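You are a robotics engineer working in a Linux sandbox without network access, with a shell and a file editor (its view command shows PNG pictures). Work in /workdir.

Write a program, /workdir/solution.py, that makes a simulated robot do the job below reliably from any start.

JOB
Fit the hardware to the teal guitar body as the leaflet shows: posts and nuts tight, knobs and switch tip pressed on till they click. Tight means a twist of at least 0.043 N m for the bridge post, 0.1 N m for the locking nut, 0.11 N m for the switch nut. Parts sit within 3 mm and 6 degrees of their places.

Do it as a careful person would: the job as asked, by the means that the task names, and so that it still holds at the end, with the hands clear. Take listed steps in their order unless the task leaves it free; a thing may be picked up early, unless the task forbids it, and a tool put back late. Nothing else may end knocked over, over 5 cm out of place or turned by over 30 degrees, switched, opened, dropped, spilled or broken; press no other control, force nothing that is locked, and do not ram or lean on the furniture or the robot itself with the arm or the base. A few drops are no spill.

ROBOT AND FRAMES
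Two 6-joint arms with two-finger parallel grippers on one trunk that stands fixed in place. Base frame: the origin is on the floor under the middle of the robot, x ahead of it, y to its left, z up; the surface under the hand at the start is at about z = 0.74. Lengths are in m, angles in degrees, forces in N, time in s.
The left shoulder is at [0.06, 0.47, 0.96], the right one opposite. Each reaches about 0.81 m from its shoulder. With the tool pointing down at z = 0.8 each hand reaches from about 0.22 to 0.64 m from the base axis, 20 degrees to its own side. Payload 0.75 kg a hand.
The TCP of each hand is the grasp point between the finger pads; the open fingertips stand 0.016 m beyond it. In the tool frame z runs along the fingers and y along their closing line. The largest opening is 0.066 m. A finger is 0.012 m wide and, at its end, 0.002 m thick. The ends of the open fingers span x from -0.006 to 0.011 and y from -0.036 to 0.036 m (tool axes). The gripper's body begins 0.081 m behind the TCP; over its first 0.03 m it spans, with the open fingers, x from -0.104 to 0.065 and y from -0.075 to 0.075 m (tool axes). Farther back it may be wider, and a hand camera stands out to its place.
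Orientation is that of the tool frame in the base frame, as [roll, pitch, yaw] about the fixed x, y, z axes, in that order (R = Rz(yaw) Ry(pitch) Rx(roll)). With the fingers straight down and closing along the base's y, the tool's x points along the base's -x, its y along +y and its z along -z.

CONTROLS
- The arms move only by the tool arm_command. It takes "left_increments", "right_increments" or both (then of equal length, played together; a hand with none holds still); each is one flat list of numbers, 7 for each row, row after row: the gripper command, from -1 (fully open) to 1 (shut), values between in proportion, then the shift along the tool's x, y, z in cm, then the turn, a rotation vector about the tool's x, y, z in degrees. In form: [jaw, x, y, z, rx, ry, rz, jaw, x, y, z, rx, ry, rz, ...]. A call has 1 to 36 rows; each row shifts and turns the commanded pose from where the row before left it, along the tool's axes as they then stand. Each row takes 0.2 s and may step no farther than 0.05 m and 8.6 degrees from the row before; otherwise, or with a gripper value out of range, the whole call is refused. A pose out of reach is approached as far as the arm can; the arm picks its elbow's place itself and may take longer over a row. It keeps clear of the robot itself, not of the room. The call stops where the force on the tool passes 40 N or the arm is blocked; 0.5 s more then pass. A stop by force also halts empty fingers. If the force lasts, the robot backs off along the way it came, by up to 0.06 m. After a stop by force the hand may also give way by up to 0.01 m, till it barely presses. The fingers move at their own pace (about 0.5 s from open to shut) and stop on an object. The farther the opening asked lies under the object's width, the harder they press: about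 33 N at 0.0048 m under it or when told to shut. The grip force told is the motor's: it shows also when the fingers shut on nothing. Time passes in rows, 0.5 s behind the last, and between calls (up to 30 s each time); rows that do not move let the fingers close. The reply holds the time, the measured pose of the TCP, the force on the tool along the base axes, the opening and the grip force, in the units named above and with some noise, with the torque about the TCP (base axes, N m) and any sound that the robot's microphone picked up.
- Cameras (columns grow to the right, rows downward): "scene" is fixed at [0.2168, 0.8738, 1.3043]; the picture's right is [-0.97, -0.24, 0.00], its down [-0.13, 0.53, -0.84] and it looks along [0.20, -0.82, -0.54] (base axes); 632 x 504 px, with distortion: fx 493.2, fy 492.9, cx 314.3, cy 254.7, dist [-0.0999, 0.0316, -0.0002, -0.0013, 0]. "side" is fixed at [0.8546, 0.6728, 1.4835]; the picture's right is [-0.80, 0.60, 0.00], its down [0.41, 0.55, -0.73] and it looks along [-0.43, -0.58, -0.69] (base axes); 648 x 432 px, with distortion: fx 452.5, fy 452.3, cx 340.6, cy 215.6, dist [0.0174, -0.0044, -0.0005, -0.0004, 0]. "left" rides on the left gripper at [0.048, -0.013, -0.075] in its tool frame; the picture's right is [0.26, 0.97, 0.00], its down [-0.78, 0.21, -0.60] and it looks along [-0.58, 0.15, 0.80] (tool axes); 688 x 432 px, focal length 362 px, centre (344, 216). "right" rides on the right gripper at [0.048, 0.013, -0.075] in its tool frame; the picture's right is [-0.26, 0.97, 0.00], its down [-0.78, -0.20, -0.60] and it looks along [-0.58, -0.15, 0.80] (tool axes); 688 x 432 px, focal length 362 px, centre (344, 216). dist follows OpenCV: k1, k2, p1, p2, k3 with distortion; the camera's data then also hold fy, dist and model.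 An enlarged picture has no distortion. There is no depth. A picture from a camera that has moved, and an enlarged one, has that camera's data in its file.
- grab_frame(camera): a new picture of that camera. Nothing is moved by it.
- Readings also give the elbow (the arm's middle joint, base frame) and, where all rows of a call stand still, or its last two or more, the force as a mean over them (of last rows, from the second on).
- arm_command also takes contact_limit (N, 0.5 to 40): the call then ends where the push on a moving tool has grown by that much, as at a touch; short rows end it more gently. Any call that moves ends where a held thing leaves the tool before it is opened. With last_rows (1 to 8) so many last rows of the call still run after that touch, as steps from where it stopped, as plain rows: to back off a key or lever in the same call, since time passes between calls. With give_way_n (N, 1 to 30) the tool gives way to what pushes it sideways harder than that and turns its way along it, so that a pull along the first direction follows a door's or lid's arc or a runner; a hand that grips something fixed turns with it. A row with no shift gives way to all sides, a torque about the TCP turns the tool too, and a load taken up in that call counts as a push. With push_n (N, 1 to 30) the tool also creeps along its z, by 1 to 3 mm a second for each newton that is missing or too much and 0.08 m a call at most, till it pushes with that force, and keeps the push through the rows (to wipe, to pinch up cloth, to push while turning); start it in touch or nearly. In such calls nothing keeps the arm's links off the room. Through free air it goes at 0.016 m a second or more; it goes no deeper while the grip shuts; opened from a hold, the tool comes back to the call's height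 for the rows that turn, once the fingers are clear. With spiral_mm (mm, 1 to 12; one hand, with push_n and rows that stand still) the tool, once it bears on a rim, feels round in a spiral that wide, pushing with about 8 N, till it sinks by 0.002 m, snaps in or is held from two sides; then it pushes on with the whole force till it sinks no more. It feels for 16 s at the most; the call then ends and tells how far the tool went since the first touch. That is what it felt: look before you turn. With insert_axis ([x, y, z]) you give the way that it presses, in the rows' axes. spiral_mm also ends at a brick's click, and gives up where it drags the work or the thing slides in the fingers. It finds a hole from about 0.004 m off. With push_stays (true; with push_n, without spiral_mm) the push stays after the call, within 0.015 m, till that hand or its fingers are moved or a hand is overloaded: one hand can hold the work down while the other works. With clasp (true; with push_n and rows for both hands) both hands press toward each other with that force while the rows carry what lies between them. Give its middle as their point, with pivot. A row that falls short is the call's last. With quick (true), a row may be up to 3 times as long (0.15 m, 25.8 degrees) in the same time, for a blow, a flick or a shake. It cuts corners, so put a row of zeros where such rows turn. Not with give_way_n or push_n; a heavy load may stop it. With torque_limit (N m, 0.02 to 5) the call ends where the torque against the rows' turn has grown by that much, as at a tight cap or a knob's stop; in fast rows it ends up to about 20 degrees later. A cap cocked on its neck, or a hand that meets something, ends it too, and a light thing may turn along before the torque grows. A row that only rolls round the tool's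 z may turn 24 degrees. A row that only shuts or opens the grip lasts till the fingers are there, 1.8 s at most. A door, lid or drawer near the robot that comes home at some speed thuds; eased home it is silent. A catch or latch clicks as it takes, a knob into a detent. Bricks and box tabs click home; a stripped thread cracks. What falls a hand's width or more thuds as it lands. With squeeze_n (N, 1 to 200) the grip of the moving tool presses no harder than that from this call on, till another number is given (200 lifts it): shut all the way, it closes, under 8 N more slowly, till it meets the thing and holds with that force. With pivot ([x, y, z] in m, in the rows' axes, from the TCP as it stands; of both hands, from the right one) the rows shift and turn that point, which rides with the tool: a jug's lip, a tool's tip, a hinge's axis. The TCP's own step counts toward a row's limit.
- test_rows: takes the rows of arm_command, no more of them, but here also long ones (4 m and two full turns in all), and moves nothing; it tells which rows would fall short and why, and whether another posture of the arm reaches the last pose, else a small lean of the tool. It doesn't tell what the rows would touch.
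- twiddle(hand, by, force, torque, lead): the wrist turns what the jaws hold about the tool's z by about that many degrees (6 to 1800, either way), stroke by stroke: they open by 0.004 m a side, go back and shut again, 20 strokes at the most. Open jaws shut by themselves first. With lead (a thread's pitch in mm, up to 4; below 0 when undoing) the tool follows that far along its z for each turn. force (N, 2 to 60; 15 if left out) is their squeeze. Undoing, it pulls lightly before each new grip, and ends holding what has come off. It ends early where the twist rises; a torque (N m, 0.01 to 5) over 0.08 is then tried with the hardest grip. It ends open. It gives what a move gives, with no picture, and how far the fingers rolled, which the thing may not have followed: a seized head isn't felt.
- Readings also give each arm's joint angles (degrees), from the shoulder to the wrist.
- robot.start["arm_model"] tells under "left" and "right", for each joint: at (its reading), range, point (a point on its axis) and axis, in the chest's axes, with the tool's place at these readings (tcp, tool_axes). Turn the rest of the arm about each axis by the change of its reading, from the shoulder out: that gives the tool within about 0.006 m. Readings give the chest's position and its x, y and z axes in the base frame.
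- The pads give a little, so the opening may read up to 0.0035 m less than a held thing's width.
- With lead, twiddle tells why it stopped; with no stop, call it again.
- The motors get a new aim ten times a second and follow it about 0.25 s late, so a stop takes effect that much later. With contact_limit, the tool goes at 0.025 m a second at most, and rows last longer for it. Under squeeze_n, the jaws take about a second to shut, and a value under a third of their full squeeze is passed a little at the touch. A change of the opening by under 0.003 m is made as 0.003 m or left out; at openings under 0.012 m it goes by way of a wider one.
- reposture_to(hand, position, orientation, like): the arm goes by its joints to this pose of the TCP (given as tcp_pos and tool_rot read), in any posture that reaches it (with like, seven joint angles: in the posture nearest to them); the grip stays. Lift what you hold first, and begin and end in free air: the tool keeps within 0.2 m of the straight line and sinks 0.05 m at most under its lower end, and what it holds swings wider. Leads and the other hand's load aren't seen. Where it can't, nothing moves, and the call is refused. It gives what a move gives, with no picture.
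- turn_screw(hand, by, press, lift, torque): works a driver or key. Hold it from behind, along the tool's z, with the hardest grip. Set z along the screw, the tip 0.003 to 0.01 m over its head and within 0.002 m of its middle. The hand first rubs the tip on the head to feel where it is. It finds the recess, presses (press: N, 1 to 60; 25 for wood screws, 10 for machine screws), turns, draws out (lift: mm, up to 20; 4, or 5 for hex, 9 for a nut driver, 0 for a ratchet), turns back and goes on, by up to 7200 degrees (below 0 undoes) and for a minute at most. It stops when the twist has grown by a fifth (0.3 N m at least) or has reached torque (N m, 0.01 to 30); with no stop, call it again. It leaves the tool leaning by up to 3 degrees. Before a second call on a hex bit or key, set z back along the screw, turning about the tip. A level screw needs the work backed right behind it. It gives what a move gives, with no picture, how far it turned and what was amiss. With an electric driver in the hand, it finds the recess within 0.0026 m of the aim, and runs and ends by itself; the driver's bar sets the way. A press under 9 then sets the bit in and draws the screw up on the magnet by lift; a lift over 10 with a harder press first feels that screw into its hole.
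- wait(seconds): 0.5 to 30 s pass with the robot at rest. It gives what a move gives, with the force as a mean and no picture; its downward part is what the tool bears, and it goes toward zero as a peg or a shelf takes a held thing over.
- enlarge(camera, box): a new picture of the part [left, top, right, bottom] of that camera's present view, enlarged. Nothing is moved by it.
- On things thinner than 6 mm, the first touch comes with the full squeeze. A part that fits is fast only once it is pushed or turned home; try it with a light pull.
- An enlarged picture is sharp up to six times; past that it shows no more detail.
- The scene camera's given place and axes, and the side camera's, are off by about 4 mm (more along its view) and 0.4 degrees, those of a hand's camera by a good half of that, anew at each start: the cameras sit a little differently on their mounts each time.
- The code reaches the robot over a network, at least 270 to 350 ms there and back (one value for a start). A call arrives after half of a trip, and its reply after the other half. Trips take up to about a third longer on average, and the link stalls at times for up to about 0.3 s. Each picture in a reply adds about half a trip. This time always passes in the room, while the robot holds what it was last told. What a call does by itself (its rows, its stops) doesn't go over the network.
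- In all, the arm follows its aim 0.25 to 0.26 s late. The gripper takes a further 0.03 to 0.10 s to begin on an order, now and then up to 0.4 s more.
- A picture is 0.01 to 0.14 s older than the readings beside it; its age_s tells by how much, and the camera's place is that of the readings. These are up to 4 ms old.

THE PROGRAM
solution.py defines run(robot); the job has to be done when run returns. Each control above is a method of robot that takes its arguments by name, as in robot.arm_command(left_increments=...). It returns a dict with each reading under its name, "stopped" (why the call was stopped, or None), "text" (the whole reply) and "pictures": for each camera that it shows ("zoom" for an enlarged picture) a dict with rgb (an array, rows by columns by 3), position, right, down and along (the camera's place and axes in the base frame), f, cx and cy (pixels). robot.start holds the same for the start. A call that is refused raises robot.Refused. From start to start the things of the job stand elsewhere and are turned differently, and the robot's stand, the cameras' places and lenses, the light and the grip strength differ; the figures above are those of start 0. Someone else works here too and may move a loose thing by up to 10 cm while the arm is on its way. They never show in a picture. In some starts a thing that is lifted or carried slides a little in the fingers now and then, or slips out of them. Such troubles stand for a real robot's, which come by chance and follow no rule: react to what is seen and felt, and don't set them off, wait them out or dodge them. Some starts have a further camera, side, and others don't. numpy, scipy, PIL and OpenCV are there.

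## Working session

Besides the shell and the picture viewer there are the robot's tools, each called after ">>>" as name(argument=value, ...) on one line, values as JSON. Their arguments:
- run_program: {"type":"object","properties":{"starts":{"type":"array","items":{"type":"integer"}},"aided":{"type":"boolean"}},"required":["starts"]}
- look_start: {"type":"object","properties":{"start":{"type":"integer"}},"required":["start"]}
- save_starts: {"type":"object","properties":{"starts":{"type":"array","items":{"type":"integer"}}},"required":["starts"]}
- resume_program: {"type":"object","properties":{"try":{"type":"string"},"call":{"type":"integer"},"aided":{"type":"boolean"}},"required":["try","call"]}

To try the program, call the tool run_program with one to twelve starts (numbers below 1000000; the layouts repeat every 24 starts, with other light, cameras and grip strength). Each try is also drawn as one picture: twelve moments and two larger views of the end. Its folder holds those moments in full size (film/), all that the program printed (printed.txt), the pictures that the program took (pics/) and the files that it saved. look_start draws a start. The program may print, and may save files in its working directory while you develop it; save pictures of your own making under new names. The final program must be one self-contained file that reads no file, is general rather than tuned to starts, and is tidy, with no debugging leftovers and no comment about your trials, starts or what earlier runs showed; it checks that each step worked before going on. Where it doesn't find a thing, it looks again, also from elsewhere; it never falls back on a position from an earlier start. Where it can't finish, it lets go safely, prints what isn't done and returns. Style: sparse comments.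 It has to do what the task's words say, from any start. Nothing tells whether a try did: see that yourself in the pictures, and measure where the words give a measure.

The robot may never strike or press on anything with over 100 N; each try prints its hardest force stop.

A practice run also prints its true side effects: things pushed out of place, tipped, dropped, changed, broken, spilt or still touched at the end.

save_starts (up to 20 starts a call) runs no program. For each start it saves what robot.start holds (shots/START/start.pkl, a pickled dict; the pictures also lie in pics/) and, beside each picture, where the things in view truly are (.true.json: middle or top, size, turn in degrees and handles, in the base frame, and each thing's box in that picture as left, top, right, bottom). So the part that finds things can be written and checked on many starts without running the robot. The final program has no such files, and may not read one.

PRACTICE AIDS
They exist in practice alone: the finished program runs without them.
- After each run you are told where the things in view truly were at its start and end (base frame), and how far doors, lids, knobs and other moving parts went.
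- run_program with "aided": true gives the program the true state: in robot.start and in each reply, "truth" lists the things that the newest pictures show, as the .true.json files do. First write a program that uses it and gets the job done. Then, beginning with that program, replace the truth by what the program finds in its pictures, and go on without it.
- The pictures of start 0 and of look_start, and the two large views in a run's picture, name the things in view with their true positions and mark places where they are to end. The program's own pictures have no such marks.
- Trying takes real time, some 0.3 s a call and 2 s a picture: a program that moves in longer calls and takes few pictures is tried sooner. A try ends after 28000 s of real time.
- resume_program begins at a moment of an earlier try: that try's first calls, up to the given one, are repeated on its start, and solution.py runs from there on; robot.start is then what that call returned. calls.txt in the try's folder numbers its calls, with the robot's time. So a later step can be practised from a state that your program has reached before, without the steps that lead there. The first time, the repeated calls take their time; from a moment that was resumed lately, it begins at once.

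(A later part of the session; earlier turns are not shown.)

```bash
cd /workdir; cat src/p7_find.py
```

```text
# ---------------------------------------------------------------- finding the parts

def unexplained(world, chart, on_body):
    """Cells of the bench, or of the body, where nothing is known to lie."""
    outline = world.body @ (BODY_OUTLINE * MM)
    free = chart.inside(outline, -4 * MM) if on_body else ~chart.inside(outline, 0.004)
    for part in world.parts:
        if part.pose is not None:
            free &= ~chart.inside(footprint(part.kind.shape, part.pose), 4 * MM)
    free[:chart.index((world.front - 0.015, 0))[0]] = False
    return free


def find_flat(world, kind, pictures, z):
    """The best match for a flat part that lies at height z."""
    shape = kind.shape
    chart = Chart(z + shape.curves[0][0][2] * MM, 2 * MM, (0.2, -0.8), (0.88, 0.6)).gather(pictures)
    chart.tensor *= unexplained(world, chart, z > world.table + 0.03)[..., None]
    found = [(None, 0.)]
    for pose in chart.seek(Drawn(shape.curves[0]), z, 8, kind.turns):
        views = best_views(pictures, pose.p, 5)
        for shift in (0, -4 * MM, 4 * MM):
            ways = level_freedom(0.004, 0.0004, 3)
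            found.append(fit(views, shape, pose + pose.R[:, 0] * shift, ways, (2, 1.4, 1, 0.7, 0.5), 1.5 * MM)[:2])
        if max(match for _, match in found) > 0.5:
            break
    return max(found, key=lambda f: f[1])


def specks(world, pictures, on_body):
    """Places where something small may lie, the clearest first."""
    chart = Chart(world.body.p[2] + 6 * MM if on_body else world.mat.p[2] + 2 * MM, 1.5 * MM).gather(pictures)
    a, b, c = cv2.split(cv2.GaussianBlur(chart.tensor, (0, 0), 3.3))
    tall = cv2.dilate(cv2.morphologyEx(np.uint8(world.hull > world.table + 0.03), cv2.MORPH_OPEN, disc(5)), disc(3))
    free = unexplained(world, chart, on_body)
    if not on_body:
        free &= (cv2.resize(tall, chart.shape[::-1]) == 0) & ~chart.inside(world.body @ (BODY_OUTLINE * MM), 0.018)
    known = [pose @ (np.array(at) * MM) for pose, things in ((world.mat, MAT_SOLIDS), (world.body, FIXTURES)) for _, at in things]
    found = [chart.point(at) for at in peaks((a + c) / 2 - np.hypot((a - c) / 2, b), 6, 0.1) if free[at]]
    found = [X for X in found if min(norm((X - there)[:2]) for there in known) > 5 * MM]
    return [np.r_[X[:2], world.support(X) + 6 * MM] for X in found]


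def lying(shape, tilt, yaw):
    """The pose of a turned shape with its middle over the origin and its lowest point on the origin's level."""
    R = about(2, rad(yaw)) @ about(1, rad(tilt))
    middle = R @ UP * shape.height / 2
    return Pose((-middle[0], -middle[1], -(shape.corners @ R[2]).min()), R)


def any_way(shift, angle):
    return freedom(*[('shift', way, shift) for way in np.eye(3)], *[('turn', way, angle) for way in np.eye(3)])


def yaws_at(tilt, step):
    return np.linspace(0, 360, 1 + int(360 / step * np.sin(rad(tilt))), endpoint=False)


def attitudes(kind, grain):
    """All the ways in which a part may be turned, a few grains apart at its edges."""
    step = deg(2.2 * grain / kind.shape.radius)
    if kind.round:
        step, most = min(1.5 * step, 22.5), 180 / len(kind.sides)
        angles = [(yaw, tilt, 0) for tilt in np.linspace(0, most, 1 + round(most / step)) for yaw in yaws_at(tilt, step)]
    else:
        angles = itertools.product(np.arange(0, 360 / kind.turns, step), np.arange(-6, 7, 1.5) * step, (0, -18, 18, -40, 40, -65, 65, -90, 90, 180))
    return Rotation.from_euler('ZYX', list(angles), degrees=True).as_matrix()


def edge_volume(world, pictures, chart):
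    """Levels over a chart, and for eight directions how much of an edge the pictures agree on there that nothing known explains."""
    cells, heights = world.chart.index(chart.point(np.dstack(np.indices(chart.shape)))), world.with_parts(world.known)
    high, low = cv2.dilate(heights, disc(1 + chart.cell / MM))[cells], cv2.erode(heights, disc(3))[cells]
    plain = (high - low < 1.2 * MM) & (high < world.floor[cells] + MM)
    levels, layers = np.arange(low.min(), high.max() + 0.025, 1.5 * chart.cell), []
    for chart.z in levels:
        a, b, c = cv2.split(chart.gather(pictures).tensor)
        across = np.array([a * x * x + 2 * b * x * y + c * y * y for x, y, _ in heading(np.arange(8) * 22.5).tolist()])
        edges = np.maximum(3 * across - 2 * (a + c), 0)
        edges = (edges - cv2.blur(edges.mean(0), (9, 9))) * (plain | (chart.z > high + chart.cell))
        layers.append(np.int16(100 * edges - 5 - 30 * (chart.z < low - 2 * chart.cell)))
    return levels, np.stack(layers, 1)


def rummage(world, kind, pictures, X, reach):
    """Likely poses of a part within reach of X, however it may lie, from wide pictures; the best first."""
    shape, cell = kind.shape, max(kind.shape.radius / 16, MM)
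    chart = Chart(0, cell, X[:2] - reach - shape.radius, X[:2] + reach + shape.radius)
    levels, volume = edge_volume(world, pictures, chart)
    pad, turns = int(norm(shape.corners - kind.middle, axis=1).max() / cell) + 2, attitudes(kind, cell)
    best, which = np.zeros((2, *volume.shape[1:]), np.int16)
    volume = np.pad(volume, [(0, 0)] + [(pad, pad)] * 3, constant_values=-10)
    windows = np.lib.stride_tricks.sliding_window_view(volume, best.shape, (1, 2, 3))
    for i, R in enumerate(turns):
        points, tangents = shape.edges(R[2] * 0.25, 3 * cell)
        points, tangents, total = (points - kind.middle) @ R.T, tangents @ R.T, np.zeros_like(best)
        taps = np.c_[np.round(-bearing(tangents) / 22.5) % 8, np.round(points / cell / (1, 1, 1.5))[:, [2, 0, 1]] + pad]
        for tap in taps[abs(tangents[:, 2]) < 0.8].astype(int):
            total += windows[tuple(tap)]
        which[total > best] = i
        np.maximum(best, total, out=best)
    for x, y in peaks(np.float32(best.max(0)), max(8 * MM, shape.radius / 2) / cell):
        z = best[:, x, y].argmax()
        R = turns[which[z, x, y]]
        yield Pose((*chart.point((x, y))[:2], levels[z]) - R @ kind.middle, R)


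def guesses(shape, poses, pictures, X, reach, heights):
    """The poses, each at the place within reach of X and at one of the heights where it explains most edges; the best first."""
    grain, views, found = max(0.6 * MM, shape.radius / 42), [], []
    steps = np.arange(-reach, reach, grain)
    grid = np.stack(np.meshgrid(X[0] + steps, X[1] + steps, heights), -1).reshape(-1, 3)
    for picture in pictures:
        small = picture.shrunk(grain / picture.grain(X))
        shifts = np.round(small.project(grid) - small.project(X)).astype(int)
        r = min(abs(shifts).max(), 48)
        views.append((small, r, tuple(np.clip(shifts + r, 0, 2 * r).T[::-1])))
    for pose in poses:
        total = 0
        for small, r, cells in views:
            _, uv, n = outline_in(small, shape, pose + X, 2.5 * grain)
            total = total + scores(small, uv, n, r)[cells] - 0.25 * len(uv)
        found.append((total.max(), pose + grid[total.argmax()]))
    return [pose for _, pose in sorted(found, key=lambda f: -f[0])]


def appraise(kind, pictures, pose):
    """Fits a pose to close-ups; gives its merit, which is about the length of edges in mm that it explains beyond chance, and itself."""
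    slacks, step, chance = ((0.9, 0.6, 0.4, 0.3), MM, 0.4) if kind.round else ((2, 1.4, 1, 0.7, 0.5, 0.35), 1.5 * MM, 0.3)
    pose, match, _ = fit(pictures, kind.shape, pose, any_way(2 * MM, 10), slacks, step, pose @ kind.middle)
    return (match - chance) * np.mean([p.sees(outline_in(p, kind.shape, pose, MM)[0]).sum() for p in pictures]), pose


def best_of(kind, pictures, poses):
    found = [appraise(kind, pictures, pose) for pose in poses]
    found.append(appraise(kind, pictures, max(found, key=lambda f: f[0])[1] @ kind.over))
    return sorted(found, key=lambda f: -f[0])


def identify(world, kind, pictures, X):
    """Merits and poses of a small part that rests on the bench near X."""
    low = min(world.support(X + 0.022 * heading(a)) for a in range(0, 360, 30))
    high = max(world.support(X + 0.012 * heading(a)) for a in range(0, 360, 30))
    uneven = 0 < high - low < 0.015
    levels = np.linspace(low, high, 6) if uneven else np.unique([low, world.support(X), high])
    poses = [lying(kind.shape, tilt, yaw) for tilt in {*kind.rests, *range(0, 181 * uneven, 15)} for yaw in yaws_at(tilt, 16)]
    return best_of(kind, pictures, guesses(kind.shape, poses, pictures, X, 0.015, levels)[:3])


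def scrutinise(kind, pictures, pose):
    """Merits and poses of a part that lies near a pose, however it may be turned."""
    X, turns = pose @ kind.middle, attitudes(kind, 0.8 * MM) if kind.round else None
    if not kind.round:
        angles = itertools.product(np.add.outer(range(0, 360, 180 * kind.turns), (-4, 0, 4)).ravel(), (-7, 0, 7), range(0, 360, 18))
        turns = pose.R @ Rotation.from_euler('ZYX', list(angles), degrees=True).as_matrix()
    poses = [Pose(-R @ kind.middle, R) for R in turns]
    return best_of(kind, pictures, [pose] + guesses(kind.shape, poses, pictures, X, 0.014, X[2] + np.arange(-9, 10, 1.5) * MM)[:5])


def missing(world, kind=None):
    held = [arm.held for arm in world.bot.arms]
    return [p for p in world.parts if p.pose is None and p not in held and kind in (None, p.kind)]


def missing_small(world):
    return list(dict.fromkeys(part.kind for part in missing(world) if part.kind.round))


def taken(world, X, margin):
    loose = [part for part in world.parts if part.pose is not None and part.kind.round and not part.fitted]
    return any(norm(part.middle() - X) < part.kind.shape.radius + margin for part in loose)


def assign(world, found):
    """Gives the missing parts the best of these (merit, pose, kind) that make sense."""
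    for _, pose, kind in sorted(found, key=lambda f: -f[0]):
        middle = pose @ kind.middle
        mirage = sum(norm(middle - X) < 4 * MM for X in world.vain_grasps) > 2
        if missing(world, kind) and not mirage and not (kind.round and taken(world, middle, 0.)) and world.admits(kind.shape, pose):
            part = min(missing(world, kind), key=lambda part: 1 if part.last is None else norm(part.middle(part.last) - middle))
            part.pose = pose + UP * max(world.table - (pose @ kind.shape.corners)[:, 2].min(), 0)
            world.clear_away(kind.shape, pose)
    world.build(world.body, world.mat)


def examine(world, spots):
    """Takes a close look at these places and assigns the small parts that show there."""
    views = [(X, pictures) for X, pictures in zip(spots, close_ups(world, spots, 0.027)) if pictures]
    assign(world, [(merit, pose, kind) for X, pictures in views for kind in missing_small(world)
                   for merit, pose in identify(world, kind, pictures, X) if merit > 4])
    assign(world, [(merit, pose, kind) for X, pictures in views if not taken(world, X, 8 * MM) for kind in missing_small(world)
                   for merit, pose in scrutinise(kind, pictures, Pose(X - kind.middle)) if merit > kind.sure])


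def hunt(world, pictures, near=None):
    """Seeks all missing parts in wide pictures."""
    for part in missing(world):
        for z in () if part.kind.round else np.array([14 * MM] * (part.kind is GUARDS) + [0, BODY_DEPTH]) + world.table:
            pose, match = find_flat(world, part.kind, pictures, z)
            if match > 0.4:
                part.pose = pose
                world.clear_away(part.kind.shape, pose)
                if abs(z - world.table - 14 * MM) < MM:
                    world.stand = pose
                break
    world.build(world.body, world.mat)
    small = lambda: sum(part.kind.round for part in missing(world))
    spots = specks(world, pictures, False) + specks(world, pictures, True) if small() else []
    if near is None:
        spots.sort(key=lambda X: not -0.13 < (world.mat.inv @ X)[1] < 0.2 or X[2] > world.table + 0.03)
    else:
        spots = [X for X in spots if norm(X - near) < 0.2]
        spots.sort(key=lambda X: norm(X - near) > 0.12)
    for _ in range(5):
        spots, batch = [X for X in spots if not taken(world, X, 8 * MM)], []
        for X in spots:
            if len(batch) < small() + 2 and all(norm(X - other) > 0.02 for other in batch):
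                batch.append(X)
        if not batch or not small():
            break
        examine(world, batch)
        spots = [X for X in spots if min(norm(X - other) for other in batch) > 0.008]


def inspect(world, kind, pose):
    """Looks from three sides for a part near a pose; assigns it if it shows clearly, and gives the fainter finds."""
    pictures = close_ups(world, [pose @ kind.middle], kind.shape.radius + 0.016)[0]
    found = [(merit, pose, kind) for merit, pose in (scrutinise(kind, pictures, pose) if pictures else ()) if merit > 0.45 * kind.sure]
    assign(world, [f for f in found if f[0] > kind.sure])
    return found


def search(world, part):
    """Finds a lost part: where it was last seen, round there, then all over the bench."""
    bot, kind, faint, part.just_seen = world.bot, part.kind, [], True
    if part.last is not None:
        X = part.middle(part.last)
        if world.admits(kind.shape, part.last):
            faint += inspect(world, kind, part.last)
        X[2] = world.support(X) + 6 * MM
        if part.pose is None:
            arm, around = bot.nearer(X), [X + 0.08 * heading(a) for a in range(0, 360, 60)] + [X]
            pictures = [arm.look() for _ in visit(arm, around, 0.02, 5, (0.22, 0.3), world.obstacles(), stops=9)]
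            for pose in itertools.islice(rummage(world, kind, pictures, X, 0.115), 4):
                faint += inspect(world, kind, pose)
                if part.pose is not None:
                    return
            assign(world, faint)
            hunt(world, pictures, X)
    if part.pose is None:
        for arm in bot.arms:
            travel(arm, PARK, world.obstacles())
        hunt(world, sweep(bot.left) + sweep(bot.right))
    require(part.pose is not None, 'the %s is nowhere to be seen' % kind.name)


def follow_body(world, arm):
    """Finds the body anew, as it may have been pushed; what lies on it goes along."""
    old = world.body
    targets = old @ (np.array(STUDS + POTS[::3] + GUARD_PINS + SWITCHES) * MM)
    pictures = [arm.look() for _ in visit(arm, targets, 0.04, 2, (0.22, 0.3), world.obstacles(), stops=4)]
    new = Chart(old.p[2], 4 * MM, old.p[:2] - 0.38, old.p[:2] + 0.38).gather(pictures).seek(BODY, old.p[2], 1)[0]
    new, match, _ = fit(pictures, BODY, new, level_freedom(0.005, 0, 2), (4, 3, 2, 1.4, 1, 0.7, 0.5), 1.5 * MM)
    world.body_checked = True
    if match > 0.3 and norm(new @ old.inv @ targets - targets, axis=1).max() > 3 * MM:
        for part in world.parts:
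            if part.pose is not None and world.support(part.middle()) > world.table + 0.03:
                part.pose = new @ old.inv @ part.pose
        world.build(new, world.mat)


def take_bearings(world, prior):
    """Calibrates both arms finely on close-ups of the fixtures."""
    marks = [(0, shape, at) for shape, at in FIXTURES] + [(1, shape, at) for shape, at in MAT_MARKS]
    poses, pictures, sightings = (world.body, world.mat), [], []
    targets = [poses[thing] @ (np.array(at) * MM + UP * 5 * MM) for thing, _, at in marks]
    halves = [0.045 if shape is CAVITY else 0.024 for _, shape, _ in marks]
    for arm in world.bot.arms:
        for chosen in visit(arm, targets, halves, 3, (0.12, 0.19), world.obstacles(), 3, 10):
            for k in chosen:
                (thing, shape, at), picture = marks[k], arm.look(targets[k], halves[k])
                seen = sighting(picture, shape, at, poses[thing])
                if seen:
                    picture.rgb, picture.levels = None, {}
                    pictures.append(picture)
                    sightings.append((thing, *seen))
    require(len(sightings) > 20, 'the fixtures of the body do not show')
    poses, miss = calibrate_finely(world.bot.arms, pictures, sightings, poses, prior)
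    require(miss < MM, 'the cameras do not agree')
    world.build(*poses)


def survey(bot):
    for arm in bot.arms:
        arm.reset()
        arm.move([PARK])
    pictures = sweep(bot.left) + sweep(bot.right)
    prior, top = calibrate_roughly(bot.arms, pictures), BENCH + BODY_DEPTH
    things = [(shape, Chart(z, cell).gather(pictures).seek(shape, z, 1)[0]) for shape, z, cell in ((BODY, top, 4 * MM), (MAT, BENCH + MAT_DEPTH, 3 * MM))]
    world = World(bot, *calibrate_on(bot.arms, pictures, things, top, prior, (5, 4, 3, 2, 1.5, 1, 0.7, 0.5)), pictures)
    take_bearings(world, prior)
    counts = {GUARDS: 1, RINGS: 2, PICKUPS: 2, TAILPIECES: 1, BRIDGES: 1, POSTS: 2, SPACERS: 2, NUTS: 2, KNOBS: 4, TIPS: 1}
    world.parts = [Part(kind) for kind, count in counts.items() for _ in range(count)]
    world.parts += [Part(kind, world.mat @ Pose(np.array(at) * MM)) for kind, (_, at) in zip((WASHERS, SWITCH_NUTS), MAT_MARKS[2:])]
    hunt(world, [picture.arm.place_picture(picture) for picture in pictures])
    return world
```

```bash
cd /workdir; cat src/p8_plan.py src/pA_job.py
```

```text
# ---------------------------------------------------------------- parts and holds

SPIN = 15
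PITCH = MM
LEANS = np.arange(-180, 180, 7.5)


def pad_margin(X):
    """How far points in the tool's frame lie inside the outline of the finger pads."""
    depth = PAD[2] - X[..., 2]
    return np.minimum(depth, np.minimum(X[..., 0] + 1.8 * MM + 0.355 * depth, 8.3 * MM + 0.19 * depth - X[..., 0]))


class Holds:
    """Poses of the hand on a part, each with the width between the fingers and a cost; slack eases the limits on their use."""

    def __init__(self, *groups, slack=0):
        hands, widths, costs = zip(*groups)
        self.hands = Pose(np.vstack([h.p for h in hands]), np.vstack([h.R for h in hands]))
        self.widths, self.costs = np.hstack(widths), np.hstack(costs)
        self.slack = np.broadcast_to(slack, self.costs.shape)


def holds_on(rim, band, yaws=(0,), along=(0,), skews=(0,), rolls=(0,), depths=(-2, -0.5, 0.8, 2, 3.2, 4.6, 6.5), floor=-99, extra=0.):
    """Groups of holds on a wall, given by its rim and a band of heights in mm; a number for the rim is a round part's diameter."""
    low, high = np.array(band) * MM
    if np.ndim(rim):
        (rim, tangents), leans, acrosses, breadth = resample(rim * MM, 2 * MM), LEANS[abs(LEANS) < 50], (3.3,), 9
        normals = np.cross(tangents, UP)
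    else:
        normals, leans, acrosses, breadth = np.array([(0, 1., 0), (0, -1, 0)]), LEANS, (0.5, 3.3, 6), 1
        rim = normals * rim / 2 * MM
    wall, normals = np.vstack([level(rim, z) for z in np.linspace(low, high, 7)]), np.tile(normals, (7, 1))
    lean, roll, across, depth = np.array(list(itertools.product(leans, rolls, acrosses, depths)), float).T
    for yaw, skew, x in itertools.product(yaws, skews, along):
        R = hand_axes(yaw + skew, lean, roll)
        hands = Pose(heading(yaw) * x * MM + UP * (low + high) / 2 - apply(R, np.c_[across * MM, 0 * lean, PAD[2] - depth * MM]), R)
        X, facing = (wall - hands.p[:, None]) @ R, R[:, :, 1] @ normals.T
        inside = [np.where(side * facing > 0.5, pad_margin(X), -1) for side in (1, -1)]
        right, left = (np.where(i > 0, side * X[..., 1], -1).max(1) for i, side in zip(inside, (1, -1)))
        hands, width = hands + R[:, :, 1] * (right - left)[:, None] / 2, right + left
        margin = np.minimum(inside[0].max(1), inside[1].max(1))
        cover = np.clip(np.array(inside) / MM, 0, 1).sum((0, 2)) / (14 * breadth) * min((high - low) / (6 * MM), 1.5)
        cost = np.clip(1 - margin / (4 * MM), 0, 1) + 0.4 * np.clip(1 - cover, 0, 1) + abs(across - 3.3) / 25 + depth / 100
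        cost += abs(x) / 60 + abs(skew) / 25 + abs(roll) / 12 + extra
        tips = (hands @ PAD)[:, 2] - abs(R[:, 2, 0]) * 5 * MM - abs(R[:, 2, 1]) * (width / 2 + 3 * MM)
        good = (margin > 1.4 * MM) & (width < WIDE - 5.5 * MM) & (tips > floor * MM)
        yield hands[good], width[good], cost[good]


class Kind:
    """A kind of part, held across its width by a band of its height, both in mm."""

    def __init__(self, name, shape, width, band, squeeze=30, rests=(0,), turns=2, reversible=False, along=(0,), others=(), waist=None):
        self.name, self.shape, self.width, self.squeeze, self.rests, self.turns = name, shape, width * MM, squeeze, rests, turns
        self.round = isinstance(shape, Turned)
        self.spins = Pose(R=about(2, -rad(np.arange(0, 360, SPIN if self.round else 360 / turns))))
        self.middle, self.over = UP * shape.height / 2, Pose(UP * (2 * waist * MM if waist else shape.height), about(int(self.round), np.pi))
        self.sides = [Pose()] + [self.over] * reversible
        self.wall, self.others = (width if self.round else shape.curves[0], band, (0, 180) if turns == 1 else (0,), along), others
        self.holds = Holds(*holds_on(*self.wall))

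    def awkward_holds(self):
        """Slanting holds and holds on other walls, for a flat part that lies crosswise at the edge of reach."""
        depths = np.arange(-4, 9, 1.)
        slanting = holds_on(*self.wall, np.arange(-48, 49, 8), (-18, -12, -6, 0, 6, 12, 18), depths, -13)
        return Holds(*slanting, *[group for other in self.others for group in holds_on(depths=depths, **other)])


POSTS = Kind('bridge post', POST, 15.8, (8, 12), rests=(56, 90, 125), waist=10)
SPACERS = Kind('spacer', SPACER, 14, (0, 8), 25, (0, 90), reversible=True)
NUTS = Kind('locking nut', NUT, 15.8, (0, 8.8), 40, (0, 90, 180))
KNOBS = Kind('knob', KNOB, 24.8, (0, 10.4), rests=(0, 90, 180))
TIPS = Kind('switch tip', TIP, 9.4, (0, 13), rests=(0, 90, 180))
WASHERS = Kind('switch washer', WASHER, 34, (0, 1.8), 12, reversible=True)
SWITCH_NUTS = Kind('switch nut', SWITCH_NUT, 19, (0, 6), 40, (0, 90), reversible=True)
TAILPIECES = Kind('tailpiece', TAILPIECE, 18, (0, 11), along=(-24, -12, 0, 12, 24),
                  others=[dict(rim=oblong(0, 0, 0, 58, 15, 2), band=(11, 15), yaws=(90,), skews=(-8, 0, 8), floor=11.2, extra=4)])
BRIDGES = Kind('bridge', BRIDGE, 13.7, (0, 9), along=(-20, -10, 0, 10, 20))
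PICKUPS = Kind('pickup', PICKUP, 38, (14, 25), along=(-12, 0, 12))
RINGS = Kind('pickup ring', RING, 46, (0, 8), along=(-24, -12, 0, 12, 24),
             others=[dict(rim=oblong(39.9, 0, 0, 9.2, 46, 0.5), band=(0, 8), yaws=(90, 270), along=(-3,), skews=(-9, 0, 9))])
GUARDS = Kind('finger guard', GUARD, 43, (0, 3), 20, turns=1, along=(-24, -12, 0, 12, 24))


class Part:
    """pose is where it lies, if known; grip is its pose in the tool's frame, and pinch its point between the pads."""

    def __init__(self, kind, pose=None):
        self.kind, self.pose, self.last, self.stopover = kind, pose, None, None
        self.grip, self.pinch, self.width, self.askew, self.across = None, None, kind.width, False, True
        self.fitted, self.just_seen, self.turned, self.moved = False, False, None, 0

    def middle(self, pose=None):
        return (pose or self.pose) @ self.kind.middle

    def lose(self):
        self.last, self.pose, self.turned = self.pose, None, None

    def hold(self):
        return Holds((self.grip.inv[None], self.width, 9), slack=4)


class Place:
    """Where a part goes, with marks of (shape, pose) to aim by.

    Above that, in mm, it meets its guide at entry, is free of it at clear, and has to be pressed or screwed from start."""

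    def __init__(self, pose, entry=0., marks=(), finish=None, start=0., twist=0., clear=0., cost=0.):
        self.pose, self.marks, self.finish, self.twist, self.cost = pose, marks, finish, twist, cost
        self.entry, self.start, self.clear = entry * MM, start * MM, max(entry, clear) * MM


def squared(kind, pose):
    """The same pose of a round part, spun so that its y axis is level."""
    if not kind.round:
        return pose
    return Pose(pose.p, about(2, rad(bearing(pose.axis))) @ about(1, rad(angle_between(pose.axis, UP))))


def stances(kind, pose):
    """All poses in which a part looks the same, in the order of a clockwise turn."""
    found = [squared(kind, pose @ side) @ kind.spins for side in kind.sides]
    return Pose(np.vstack([f[:].p for f in found]), np.vstack([f.R for f in found]))


def finger_gap(obstacles, heights, tools, opening, points=FINGERTIP):
    aside = tools.R[..., 1] * np.reshape(opening, (-1, 1)) / 2
    return np.minimum(*[obstacles.gap(heights, tools + side * aside, points * MM * (1, side, 1)) for side in (-1, 1)])


def rate(arm, obstacles, kind, pose, holds, drop=0.3 * MM):
    """For each stance of a part and each hold, a cost that is endless where it can't be done, and the joint angles.

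    The fingertips may keep the hand up by drop."""
    tools = stances(kind, pose)[:, None] @ holds.hands
    q, lean, slant = arm.solve(tools), angle_between(tools.axis, -UP), deg(np.arcsin(np.clip(abs(tools.R[..., 2, 1]), 0, 1)))
    room, cost, slack, drop = arm.room(q), np.full(lean.shape, np.inf), holds.slack, np.broadcast_to(drop, holds.costs.shape)
    able = np.min([room - 3, deg(q[..., 2]) - 32, 54 - lean, 32 - slant, 100 - deg(abs(q[..., 3]))], 0) > -slack
    for i in np.array_split(np.argwhere(able), 1 + able.sum() // 500) if able.any() else ():
        i = tuple(i.T)
        tips = np.minimum(*[finger_gap(obstacles, obstacles.close, tools[i], holds.widths[i[1]] + more) for more in (0, 5 * MM)])
        free = tips > -drop[i[1]]
        if not free.any():
            continue
        i, tips = tuple(k[free] for k in i), tips[free]
        opening = holds.widths[i[1]] + 5 * MM
        hand = np.minimum(obstacles.gap(obstacles.wide, tools[i], HAND), finger_gap(obstacles, obstacles.wide, tools[i], opening, FINGER[8:]))
        hand += slack[i[1]] / 2 * MM - np.minimum(tips, 0)
        snug = finger_gap(obstacles, obstacles.near, tools[i], opening + 2 * MM) < 0.5 * MM
        cost[i] = np.where(hand > 3 * MM, 0.4 * snug + np.clip(1 - tips / (2 * MM), 0, 2) ** 2 + 0.5 * np.clip(1 - hand / 0.012, 0, 1), np.inf)
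    strain = np.clip(1.25 - room / 12, 0, 1) + 2.5 * np.clip(1 - (deg(q[..., 2]) - 32) / 25, 0, 1) ** 2 + np.clip(1 - deg(q[..., 4]) / 35, 0, 1)
    return cost + 0.5 * strain + 0.4 * (lean / 50) ** 2 + slant / 60 + 0.03 * q[..., 5] ** 2, q


def arcs(cost, q):
    """How many degrees a held round part can be turned clockwise from each stance."""
    cost, q = cost.reshape(-1, 360 // SPIN, cost.shape[-1]), q.reshape(-1, 360 // SPIN, *q.shape[1:])
    link = np.isfinite(cost + np.roll(cost, -1, 1)) & (abs(q - np.roll(q, -1, 1)).max(-1) < rad(35))
    return SPIN * np.cumprod([np.roll(link, -k, 1) for k in range(20)], 0).sum(0).reshape(-1, cost.shape[-1])


def rate_place(arm, obstacles, kind, place, holds):
    """Like rate, with the cost of what has to be done at the place."""
    pose = place.pose + UP * (place.start if place.finish == 'screw' else 0.6 * MM)
    drop = (0.3 if place.finish else 2) + holds.slack * (0.3 if place.entry else 2)
    cost, q = rate(arm, obstacles, kind, pose, holds, drop * MM)
    lean = angle_between((stances(kind, place.pose)[:, None] @ holds.hands).axis, -UP)
    if place.finish == 'screw':
        arc = arcs(cost, q)
        cost = np.where(arc >= 75, 0.3 * cost + 100 / np.maximum(arc, 1), np.inf)
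    return cost + (lean / (33 if place.finish else 60)) ** 2 * (place.entry > 0) + place.cost


def free_spots(world, obstacles, shape, pose, spare):
    """Points of the bench and the body with flat room for a shape in this attitude."""
    chart = Chart(0, 4 * MM)
    outline = np.round(footprint(shape, Pose(R=pose.R) + pose.p * (1, 1, 0))[:, ::-1] / chart.cell).astype(np.int32) + 25
    room = cv2.dilate(cv2.fillConvexPoly(np.zeros((51, 51), np.uint8), outline, 1), disc(spare / chart.cell))
    high, low = cv2.dilate(obstacles.near[::4, ::4], room), cv2.erode(world.floor[::4, ::4], room)
    cells = np.argwhere((high - low < MM) & (low > world.table - MM))
    return np.c_[chart.point(cells)[:, :2], low[tuple(cells.T)]]


def stagings(world, obstacles, part, X, tilts, rng):
    """Places where a part can be set down to be taken anew: within easy reach near X, and between the arms."""
    kind, places = part.kind, []
    for tilt in tilts:
        ways = [(yaw, 0.024) for yaw in range(0, 360, 45)] if tilt else [(0, spare) for spare in (0.016, 0.01, 0.004)]
        for yaw, spare in ways if kind.round else [(yaw, 0.008) for yaw in np.arange(0, 360 / kind.turns, 22.5)]:
            pose = lying(kind.shape, tilt, yaw) if kind.round else Pose(R=about(2, rad(yaw)))
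            spots = free_spots(world, obstacles, kind.shape, pose, spare)
            far = np.array([norm((spots - arm.shoulder)[:, :2], axis=1) for arm in world.bot.arms])
            luck = 0.03 * norm(spots[:, :2] - rng.uniform((0.3, -0.3), (0.6, 0.3)), axis=1) / 0.1
            for badness in (abs(far.min(0) - 0.43) + 0.5 * norm(spots - X, axis=1), far.max(0)) if len(spots) else ():
                places.append(Place(pose + spots[(badness + luck).argmin()], cost=0.3 * bool(tilt) + 0.001 / spare))
    return places


def cheapest_way(world, part, here, seat, holds, first, rng):
    """For each arm and hold, at the cost first, the cheapest next place and the cost of all the way from there to the seat."""
    kind, obstacles = part.kind, world.obstacles(part)
    sockets = [Place(pose + UP * 2 * MM, 8, [(SOCKET, pose)]) for pose in (world.mat @ Pose(np.array(at) * MM) for at in SOCKETS)
               if kind is POSTS and all(p is part or p.pose is None or norm((p.middle() - pose.p)[:2]) > 0.02 for p in world.parts)]
    places, puts = [], []
    for hops, tilts in enumerate((None, [t for t in kind.rests if t < 60], [t for t in kind.rests if t == 90])):
        more = stagings(world, obstacles, part, here.p, tilts, rng) + sockets * (hops == 1) if hops else [seat]
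        places += more
        puts += [[rate_place(arm, obstacles, kind, place, holds).min(0) for arm in world.bot.arms] for place in more]
        values = np.r_[0, np.full(len(places) - 1, np.inf)]
        for _ in range(3):
            onward = (np.array(puts) + values[:, None, None]).min(0)
            values[1:] = 1 + (np.array(puts)[1:] + holds.costs + onward).min((1, 2), initial=np.inf)
        totals = np.array(puts) + values[:, None, None] + first
        if totals.min() < 2.2 + 2.3 * hops:
            break
    return np.array(places)[totals.argmin(0)], totals.min(0)


def plan_take(world, part, seat, rng, daring):
    """The best way to take a part up: an arm, the part's stance, the hand's pose on it and the width there."""
    kind, obstacles, arms = part.kind, world.obstacles(part), world.bot.arms
    for awkward in (False,) if kind.round else (False, True):
        holds = kind.awkward_holds() if awkward else kind.holds
        takes = np.array([rate(arm, obstacles, kind, part.pose, holds, MM)[0][:len(kind.spins.R)] for arm in arms])
        totals = takes.min(1) + holds.costs + daring * rng.random(len(holds.costs))
        places = np.full(totals.shape, seat)
        if not awkward and np.isfinite(totals).any():
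            places, totals = cheapest_way(world, part, part.pose, seat, holds, totals, rng)
        if np.isfinite(totals).any():
            a, g = np.unravel_index(totals.argmin(), totals.shape)
            part.stopover = None if places[a, g] is seat else places[a, g]
            return arms[a], stances(kind, part.pose)[takes[a, :, g].argmin()], holds.hands[g], holds.widths[g]


def plan_place(world, arm, seat, rng):
    """Where the held part is to go next."""
    part, usual = arm.held, arm.held.kind.holds
    if np.isfinite(rate_place(arm, world.obstacles(), part.kind, part.stopover or seat, part.hold())).any():
        return part.stopover or seat
    holds = Holds(*[(h.hands, h.widths, h.costs) for h in (part.hold(), usual)], slack=np.r_[part.hold().slack, usual.slack])
    first = np.where(np.outer([other is arm for other in world.bot.arms], np.arange(len(holds.costs)) == 0), 0, np.inf)
    places, totals = cheapest_way(world, part, arm.tool() @ part.grip, seat, holds, first, rng)
    if np.isfinite(totals).any():
        return places.flat[totals.argmin()]


# ---------------------------------------------------------------- the job

def seats(world):
    """Each kind with its place on the body, in the order of the leaflet."""
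    def at(place, z=0., yaw=0.):
        return world.body @ Pose((np.array(place) + (0, 0, z)) * MM, about(2, rad(yaw)))

    for place in BUSHINGS:
        yield POSTS, Place(at(place, -5), 8, [(BUSHING, at(place))], 'screw', 4.5, 0.043)
    for place in STUDS:
        yield SPACERS, Place(at(place), 25, [(STUD, at(place))])
    yield TAILPIECES, Place(at(np.mean(STUDS, 0), 8), 17, [(Above(STUD, 9), at(place)) for place in STUDS])
    for place in STUDS:
        yield NUTS, Place(at(place, 19), 6, [(Above(STUD, 20), at(place))], 'screw', 5, 0.1)
    yield BRIDGES, Place(at(np.mean(BUSHINGS, 0), 7), 10, [(Above(POST, 10), at(place, -5)) for place in BUSHINGS])
    for place in CAVITIES:
        yield PICKUPS, Place(at(place, -11), 11, [(CAVITY, at(place))])
    for pose in [part.pose for part in world.parts if part.kind is PICKUPS]:
        yield RINGS, Place(pose + UP * 11 * MM, 15, [(PICKUP, pose)])
    yield GUARDS, Place(at(np.mean(GUARD_PINS, 0), 8, -90), 7.2, [(GUARD_PIN, at(place)) for place in GUARD_PINS])
    for place in SWITCHES:
        yield WASHERS, Place(at(place), 7, [(SWITCH, at(place))], clear=21)
        yield SWITCH_NUTS, Place(at(place, 1.8), 6, [(Above(SWITCH, 3), at(place))], 'screw', 5.6, 0.11, clear=19.2)
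    for place in POTS:
        yield KNOBS, Place(at(place, 3), 10, [(POT, at(place))], 'press', 3)
    for place in SWITCHES:
        yield TIPS, Place(at(place, 13), 8, [(Group((SWITCH, (0, 0, 0)), (SWITCH_NUT, (0, 0, 1.8))), at(place))], 'press', 5.8)


def sits(part, pose):
    """Whether a part lies in this pose."""
    poses = stances(part.kind, pose)
    turns = deg(norm(rotvec(poses.R @ part.pose.R.T), axis=1))
    tilts = angle_between(poses.axis, part.pose.axis) if part.kind.round else turns
    return ((tilts < 4) & (norm(poses.p - part.pose.p, axis=1) < 2 * MM)).any()


def set_down(world, arm, place, is_seat, rng):
    """Puts the held part on a place, presses it home or starts it on its thread, lets go and looks at it."""
    part, clicks = arm.held, world.bot.clicks
    pose = place.pose + put(world, arm, place, rng)
    if place.finish == 'screw':
        part.turned = start_thread(world, arm, pose.p)
    if place.finish == 'press':
        part.fitted = press(arm, place, clicks)
    if place.finish and not part.fitted and part.turned is None:
        lift_off(arm, place)
        raise Trouble('the %s did not catch' % part.kind.name)
    let_go(arm, world.obstacles())
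    poses = stances(part.kind, pose + UP * place.start * (place.finish == 'screw'))
    part.pose = poses[norm(rotvec(poses.R @ part.pose.R.T), axis=1).argmin()]
    back_off(arm, part)
    if place.finish == 'screw':
        part.pose = pose + UP * place.start
    elif shows_at(arm, part):
        part.fitted |= is_seat and sits(part, pose)
    elif not part.fitted:
        part.lose()


def advance(world, kind, seat, rng, daring):
    """Takes one step toward having a part of this kind on its seat; returns whether one is there."""
    parts = [part for part in world.parts if part.kind is kind and not part.fitted]
    for arm in world.bot.arms:
        if arm.held:
            part, place = arm.held, plan_place(world, arm, seat, rng)
            if place is None:
                lay_down(world, arm)
            else:
                set_down(world, arm, place, place is seat, rng)
            return part.fitted
    for part in sorted(parts, key=lambda part: (part.turned is None, part.moved == 0, part.pose is None)):
        if part.pose is None:
            search(world, part)
        if part.turned is not None:
            screw(world, part, seat)
        elif not seat.finish and sits(part, seat.pose):
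            part.fitted = True
        else:
            take = plan_take(world, part, seat, rng, daring)
            if take is None:
                continue
            part.moved += 1
            pick(world, part, *take)
        return part.fitted
    for part in parts:
        part.lose()
    raise Trouble('there is no way to take the %s' % kind.name)


def fit_part(world, step, rng):
    """Does a step of the leaflet, by as many moves as it takes."""
    failures = 0
    for _ in range(45):
        kind, seat = next(itertools.islice(seats(world), step, None))
        try:
            if advance(world, kind, seat, rng, 0.1 * failures):
                return
        except Trouble as trouble:
            failures += 1
            print('%s; trying again' % trouble)
            recover(world)
            if failures > 11:
                break
    raise Trouble('the %s is not fitted' % kind.name)


def recover(world):
    """Takes stock of the hands and lifts them clear."""
    for arm in world.bot.arms:
        if abs(arm.q - PARK).max() > 0.1:
            arm.reset()
            if arm.held:
                arm.held.stopover = None
            if arm.held and not holding(arm, arm.held):
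                arm.held.last, arm.held = arm.tool() @ arm.held.grip, None
            if not arm.held and arm.jaw == 1:
                arm.grip(min(arm.opening + 8 * MM, WIDE))
            arm.move(arm.reach(arm.tool() + np.outer(np.arange(1, 9), UP * 4 * MM)))


def withdraw(world):
    """Lays down what is still held and takes both hands clear."""
    for arm in world.bot.arms * 2:
        try:
            if arm.held:
                lay_down(world, arm)
            if abs(arm.q - PARK).max() > 0.1:
                travel(arm, PARK, world.obstacles())
        except Trouble:
            recover(world)


def run(robot):
    bot, rng, world = Bot(robot), np.random.default_rng(0), None
    for _ in range(2):
        try:
            world = world or survey(bot)
        except Trouble as trouble:
            print(trouble)
    if world is None:
        print('Not done: nothing is fitted.')
        return
    try:
        for step in range(len(world.parts)):
            fit_part(world, step, rng)
        print('All parts are fitted.')
    except Trouble as trouble:
        print('Not done: %s. Left over: %s.' % (trouble, ', '.join(part.kind.name for part in world.parts if not part.fitted)))
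    withdraw(world)
```

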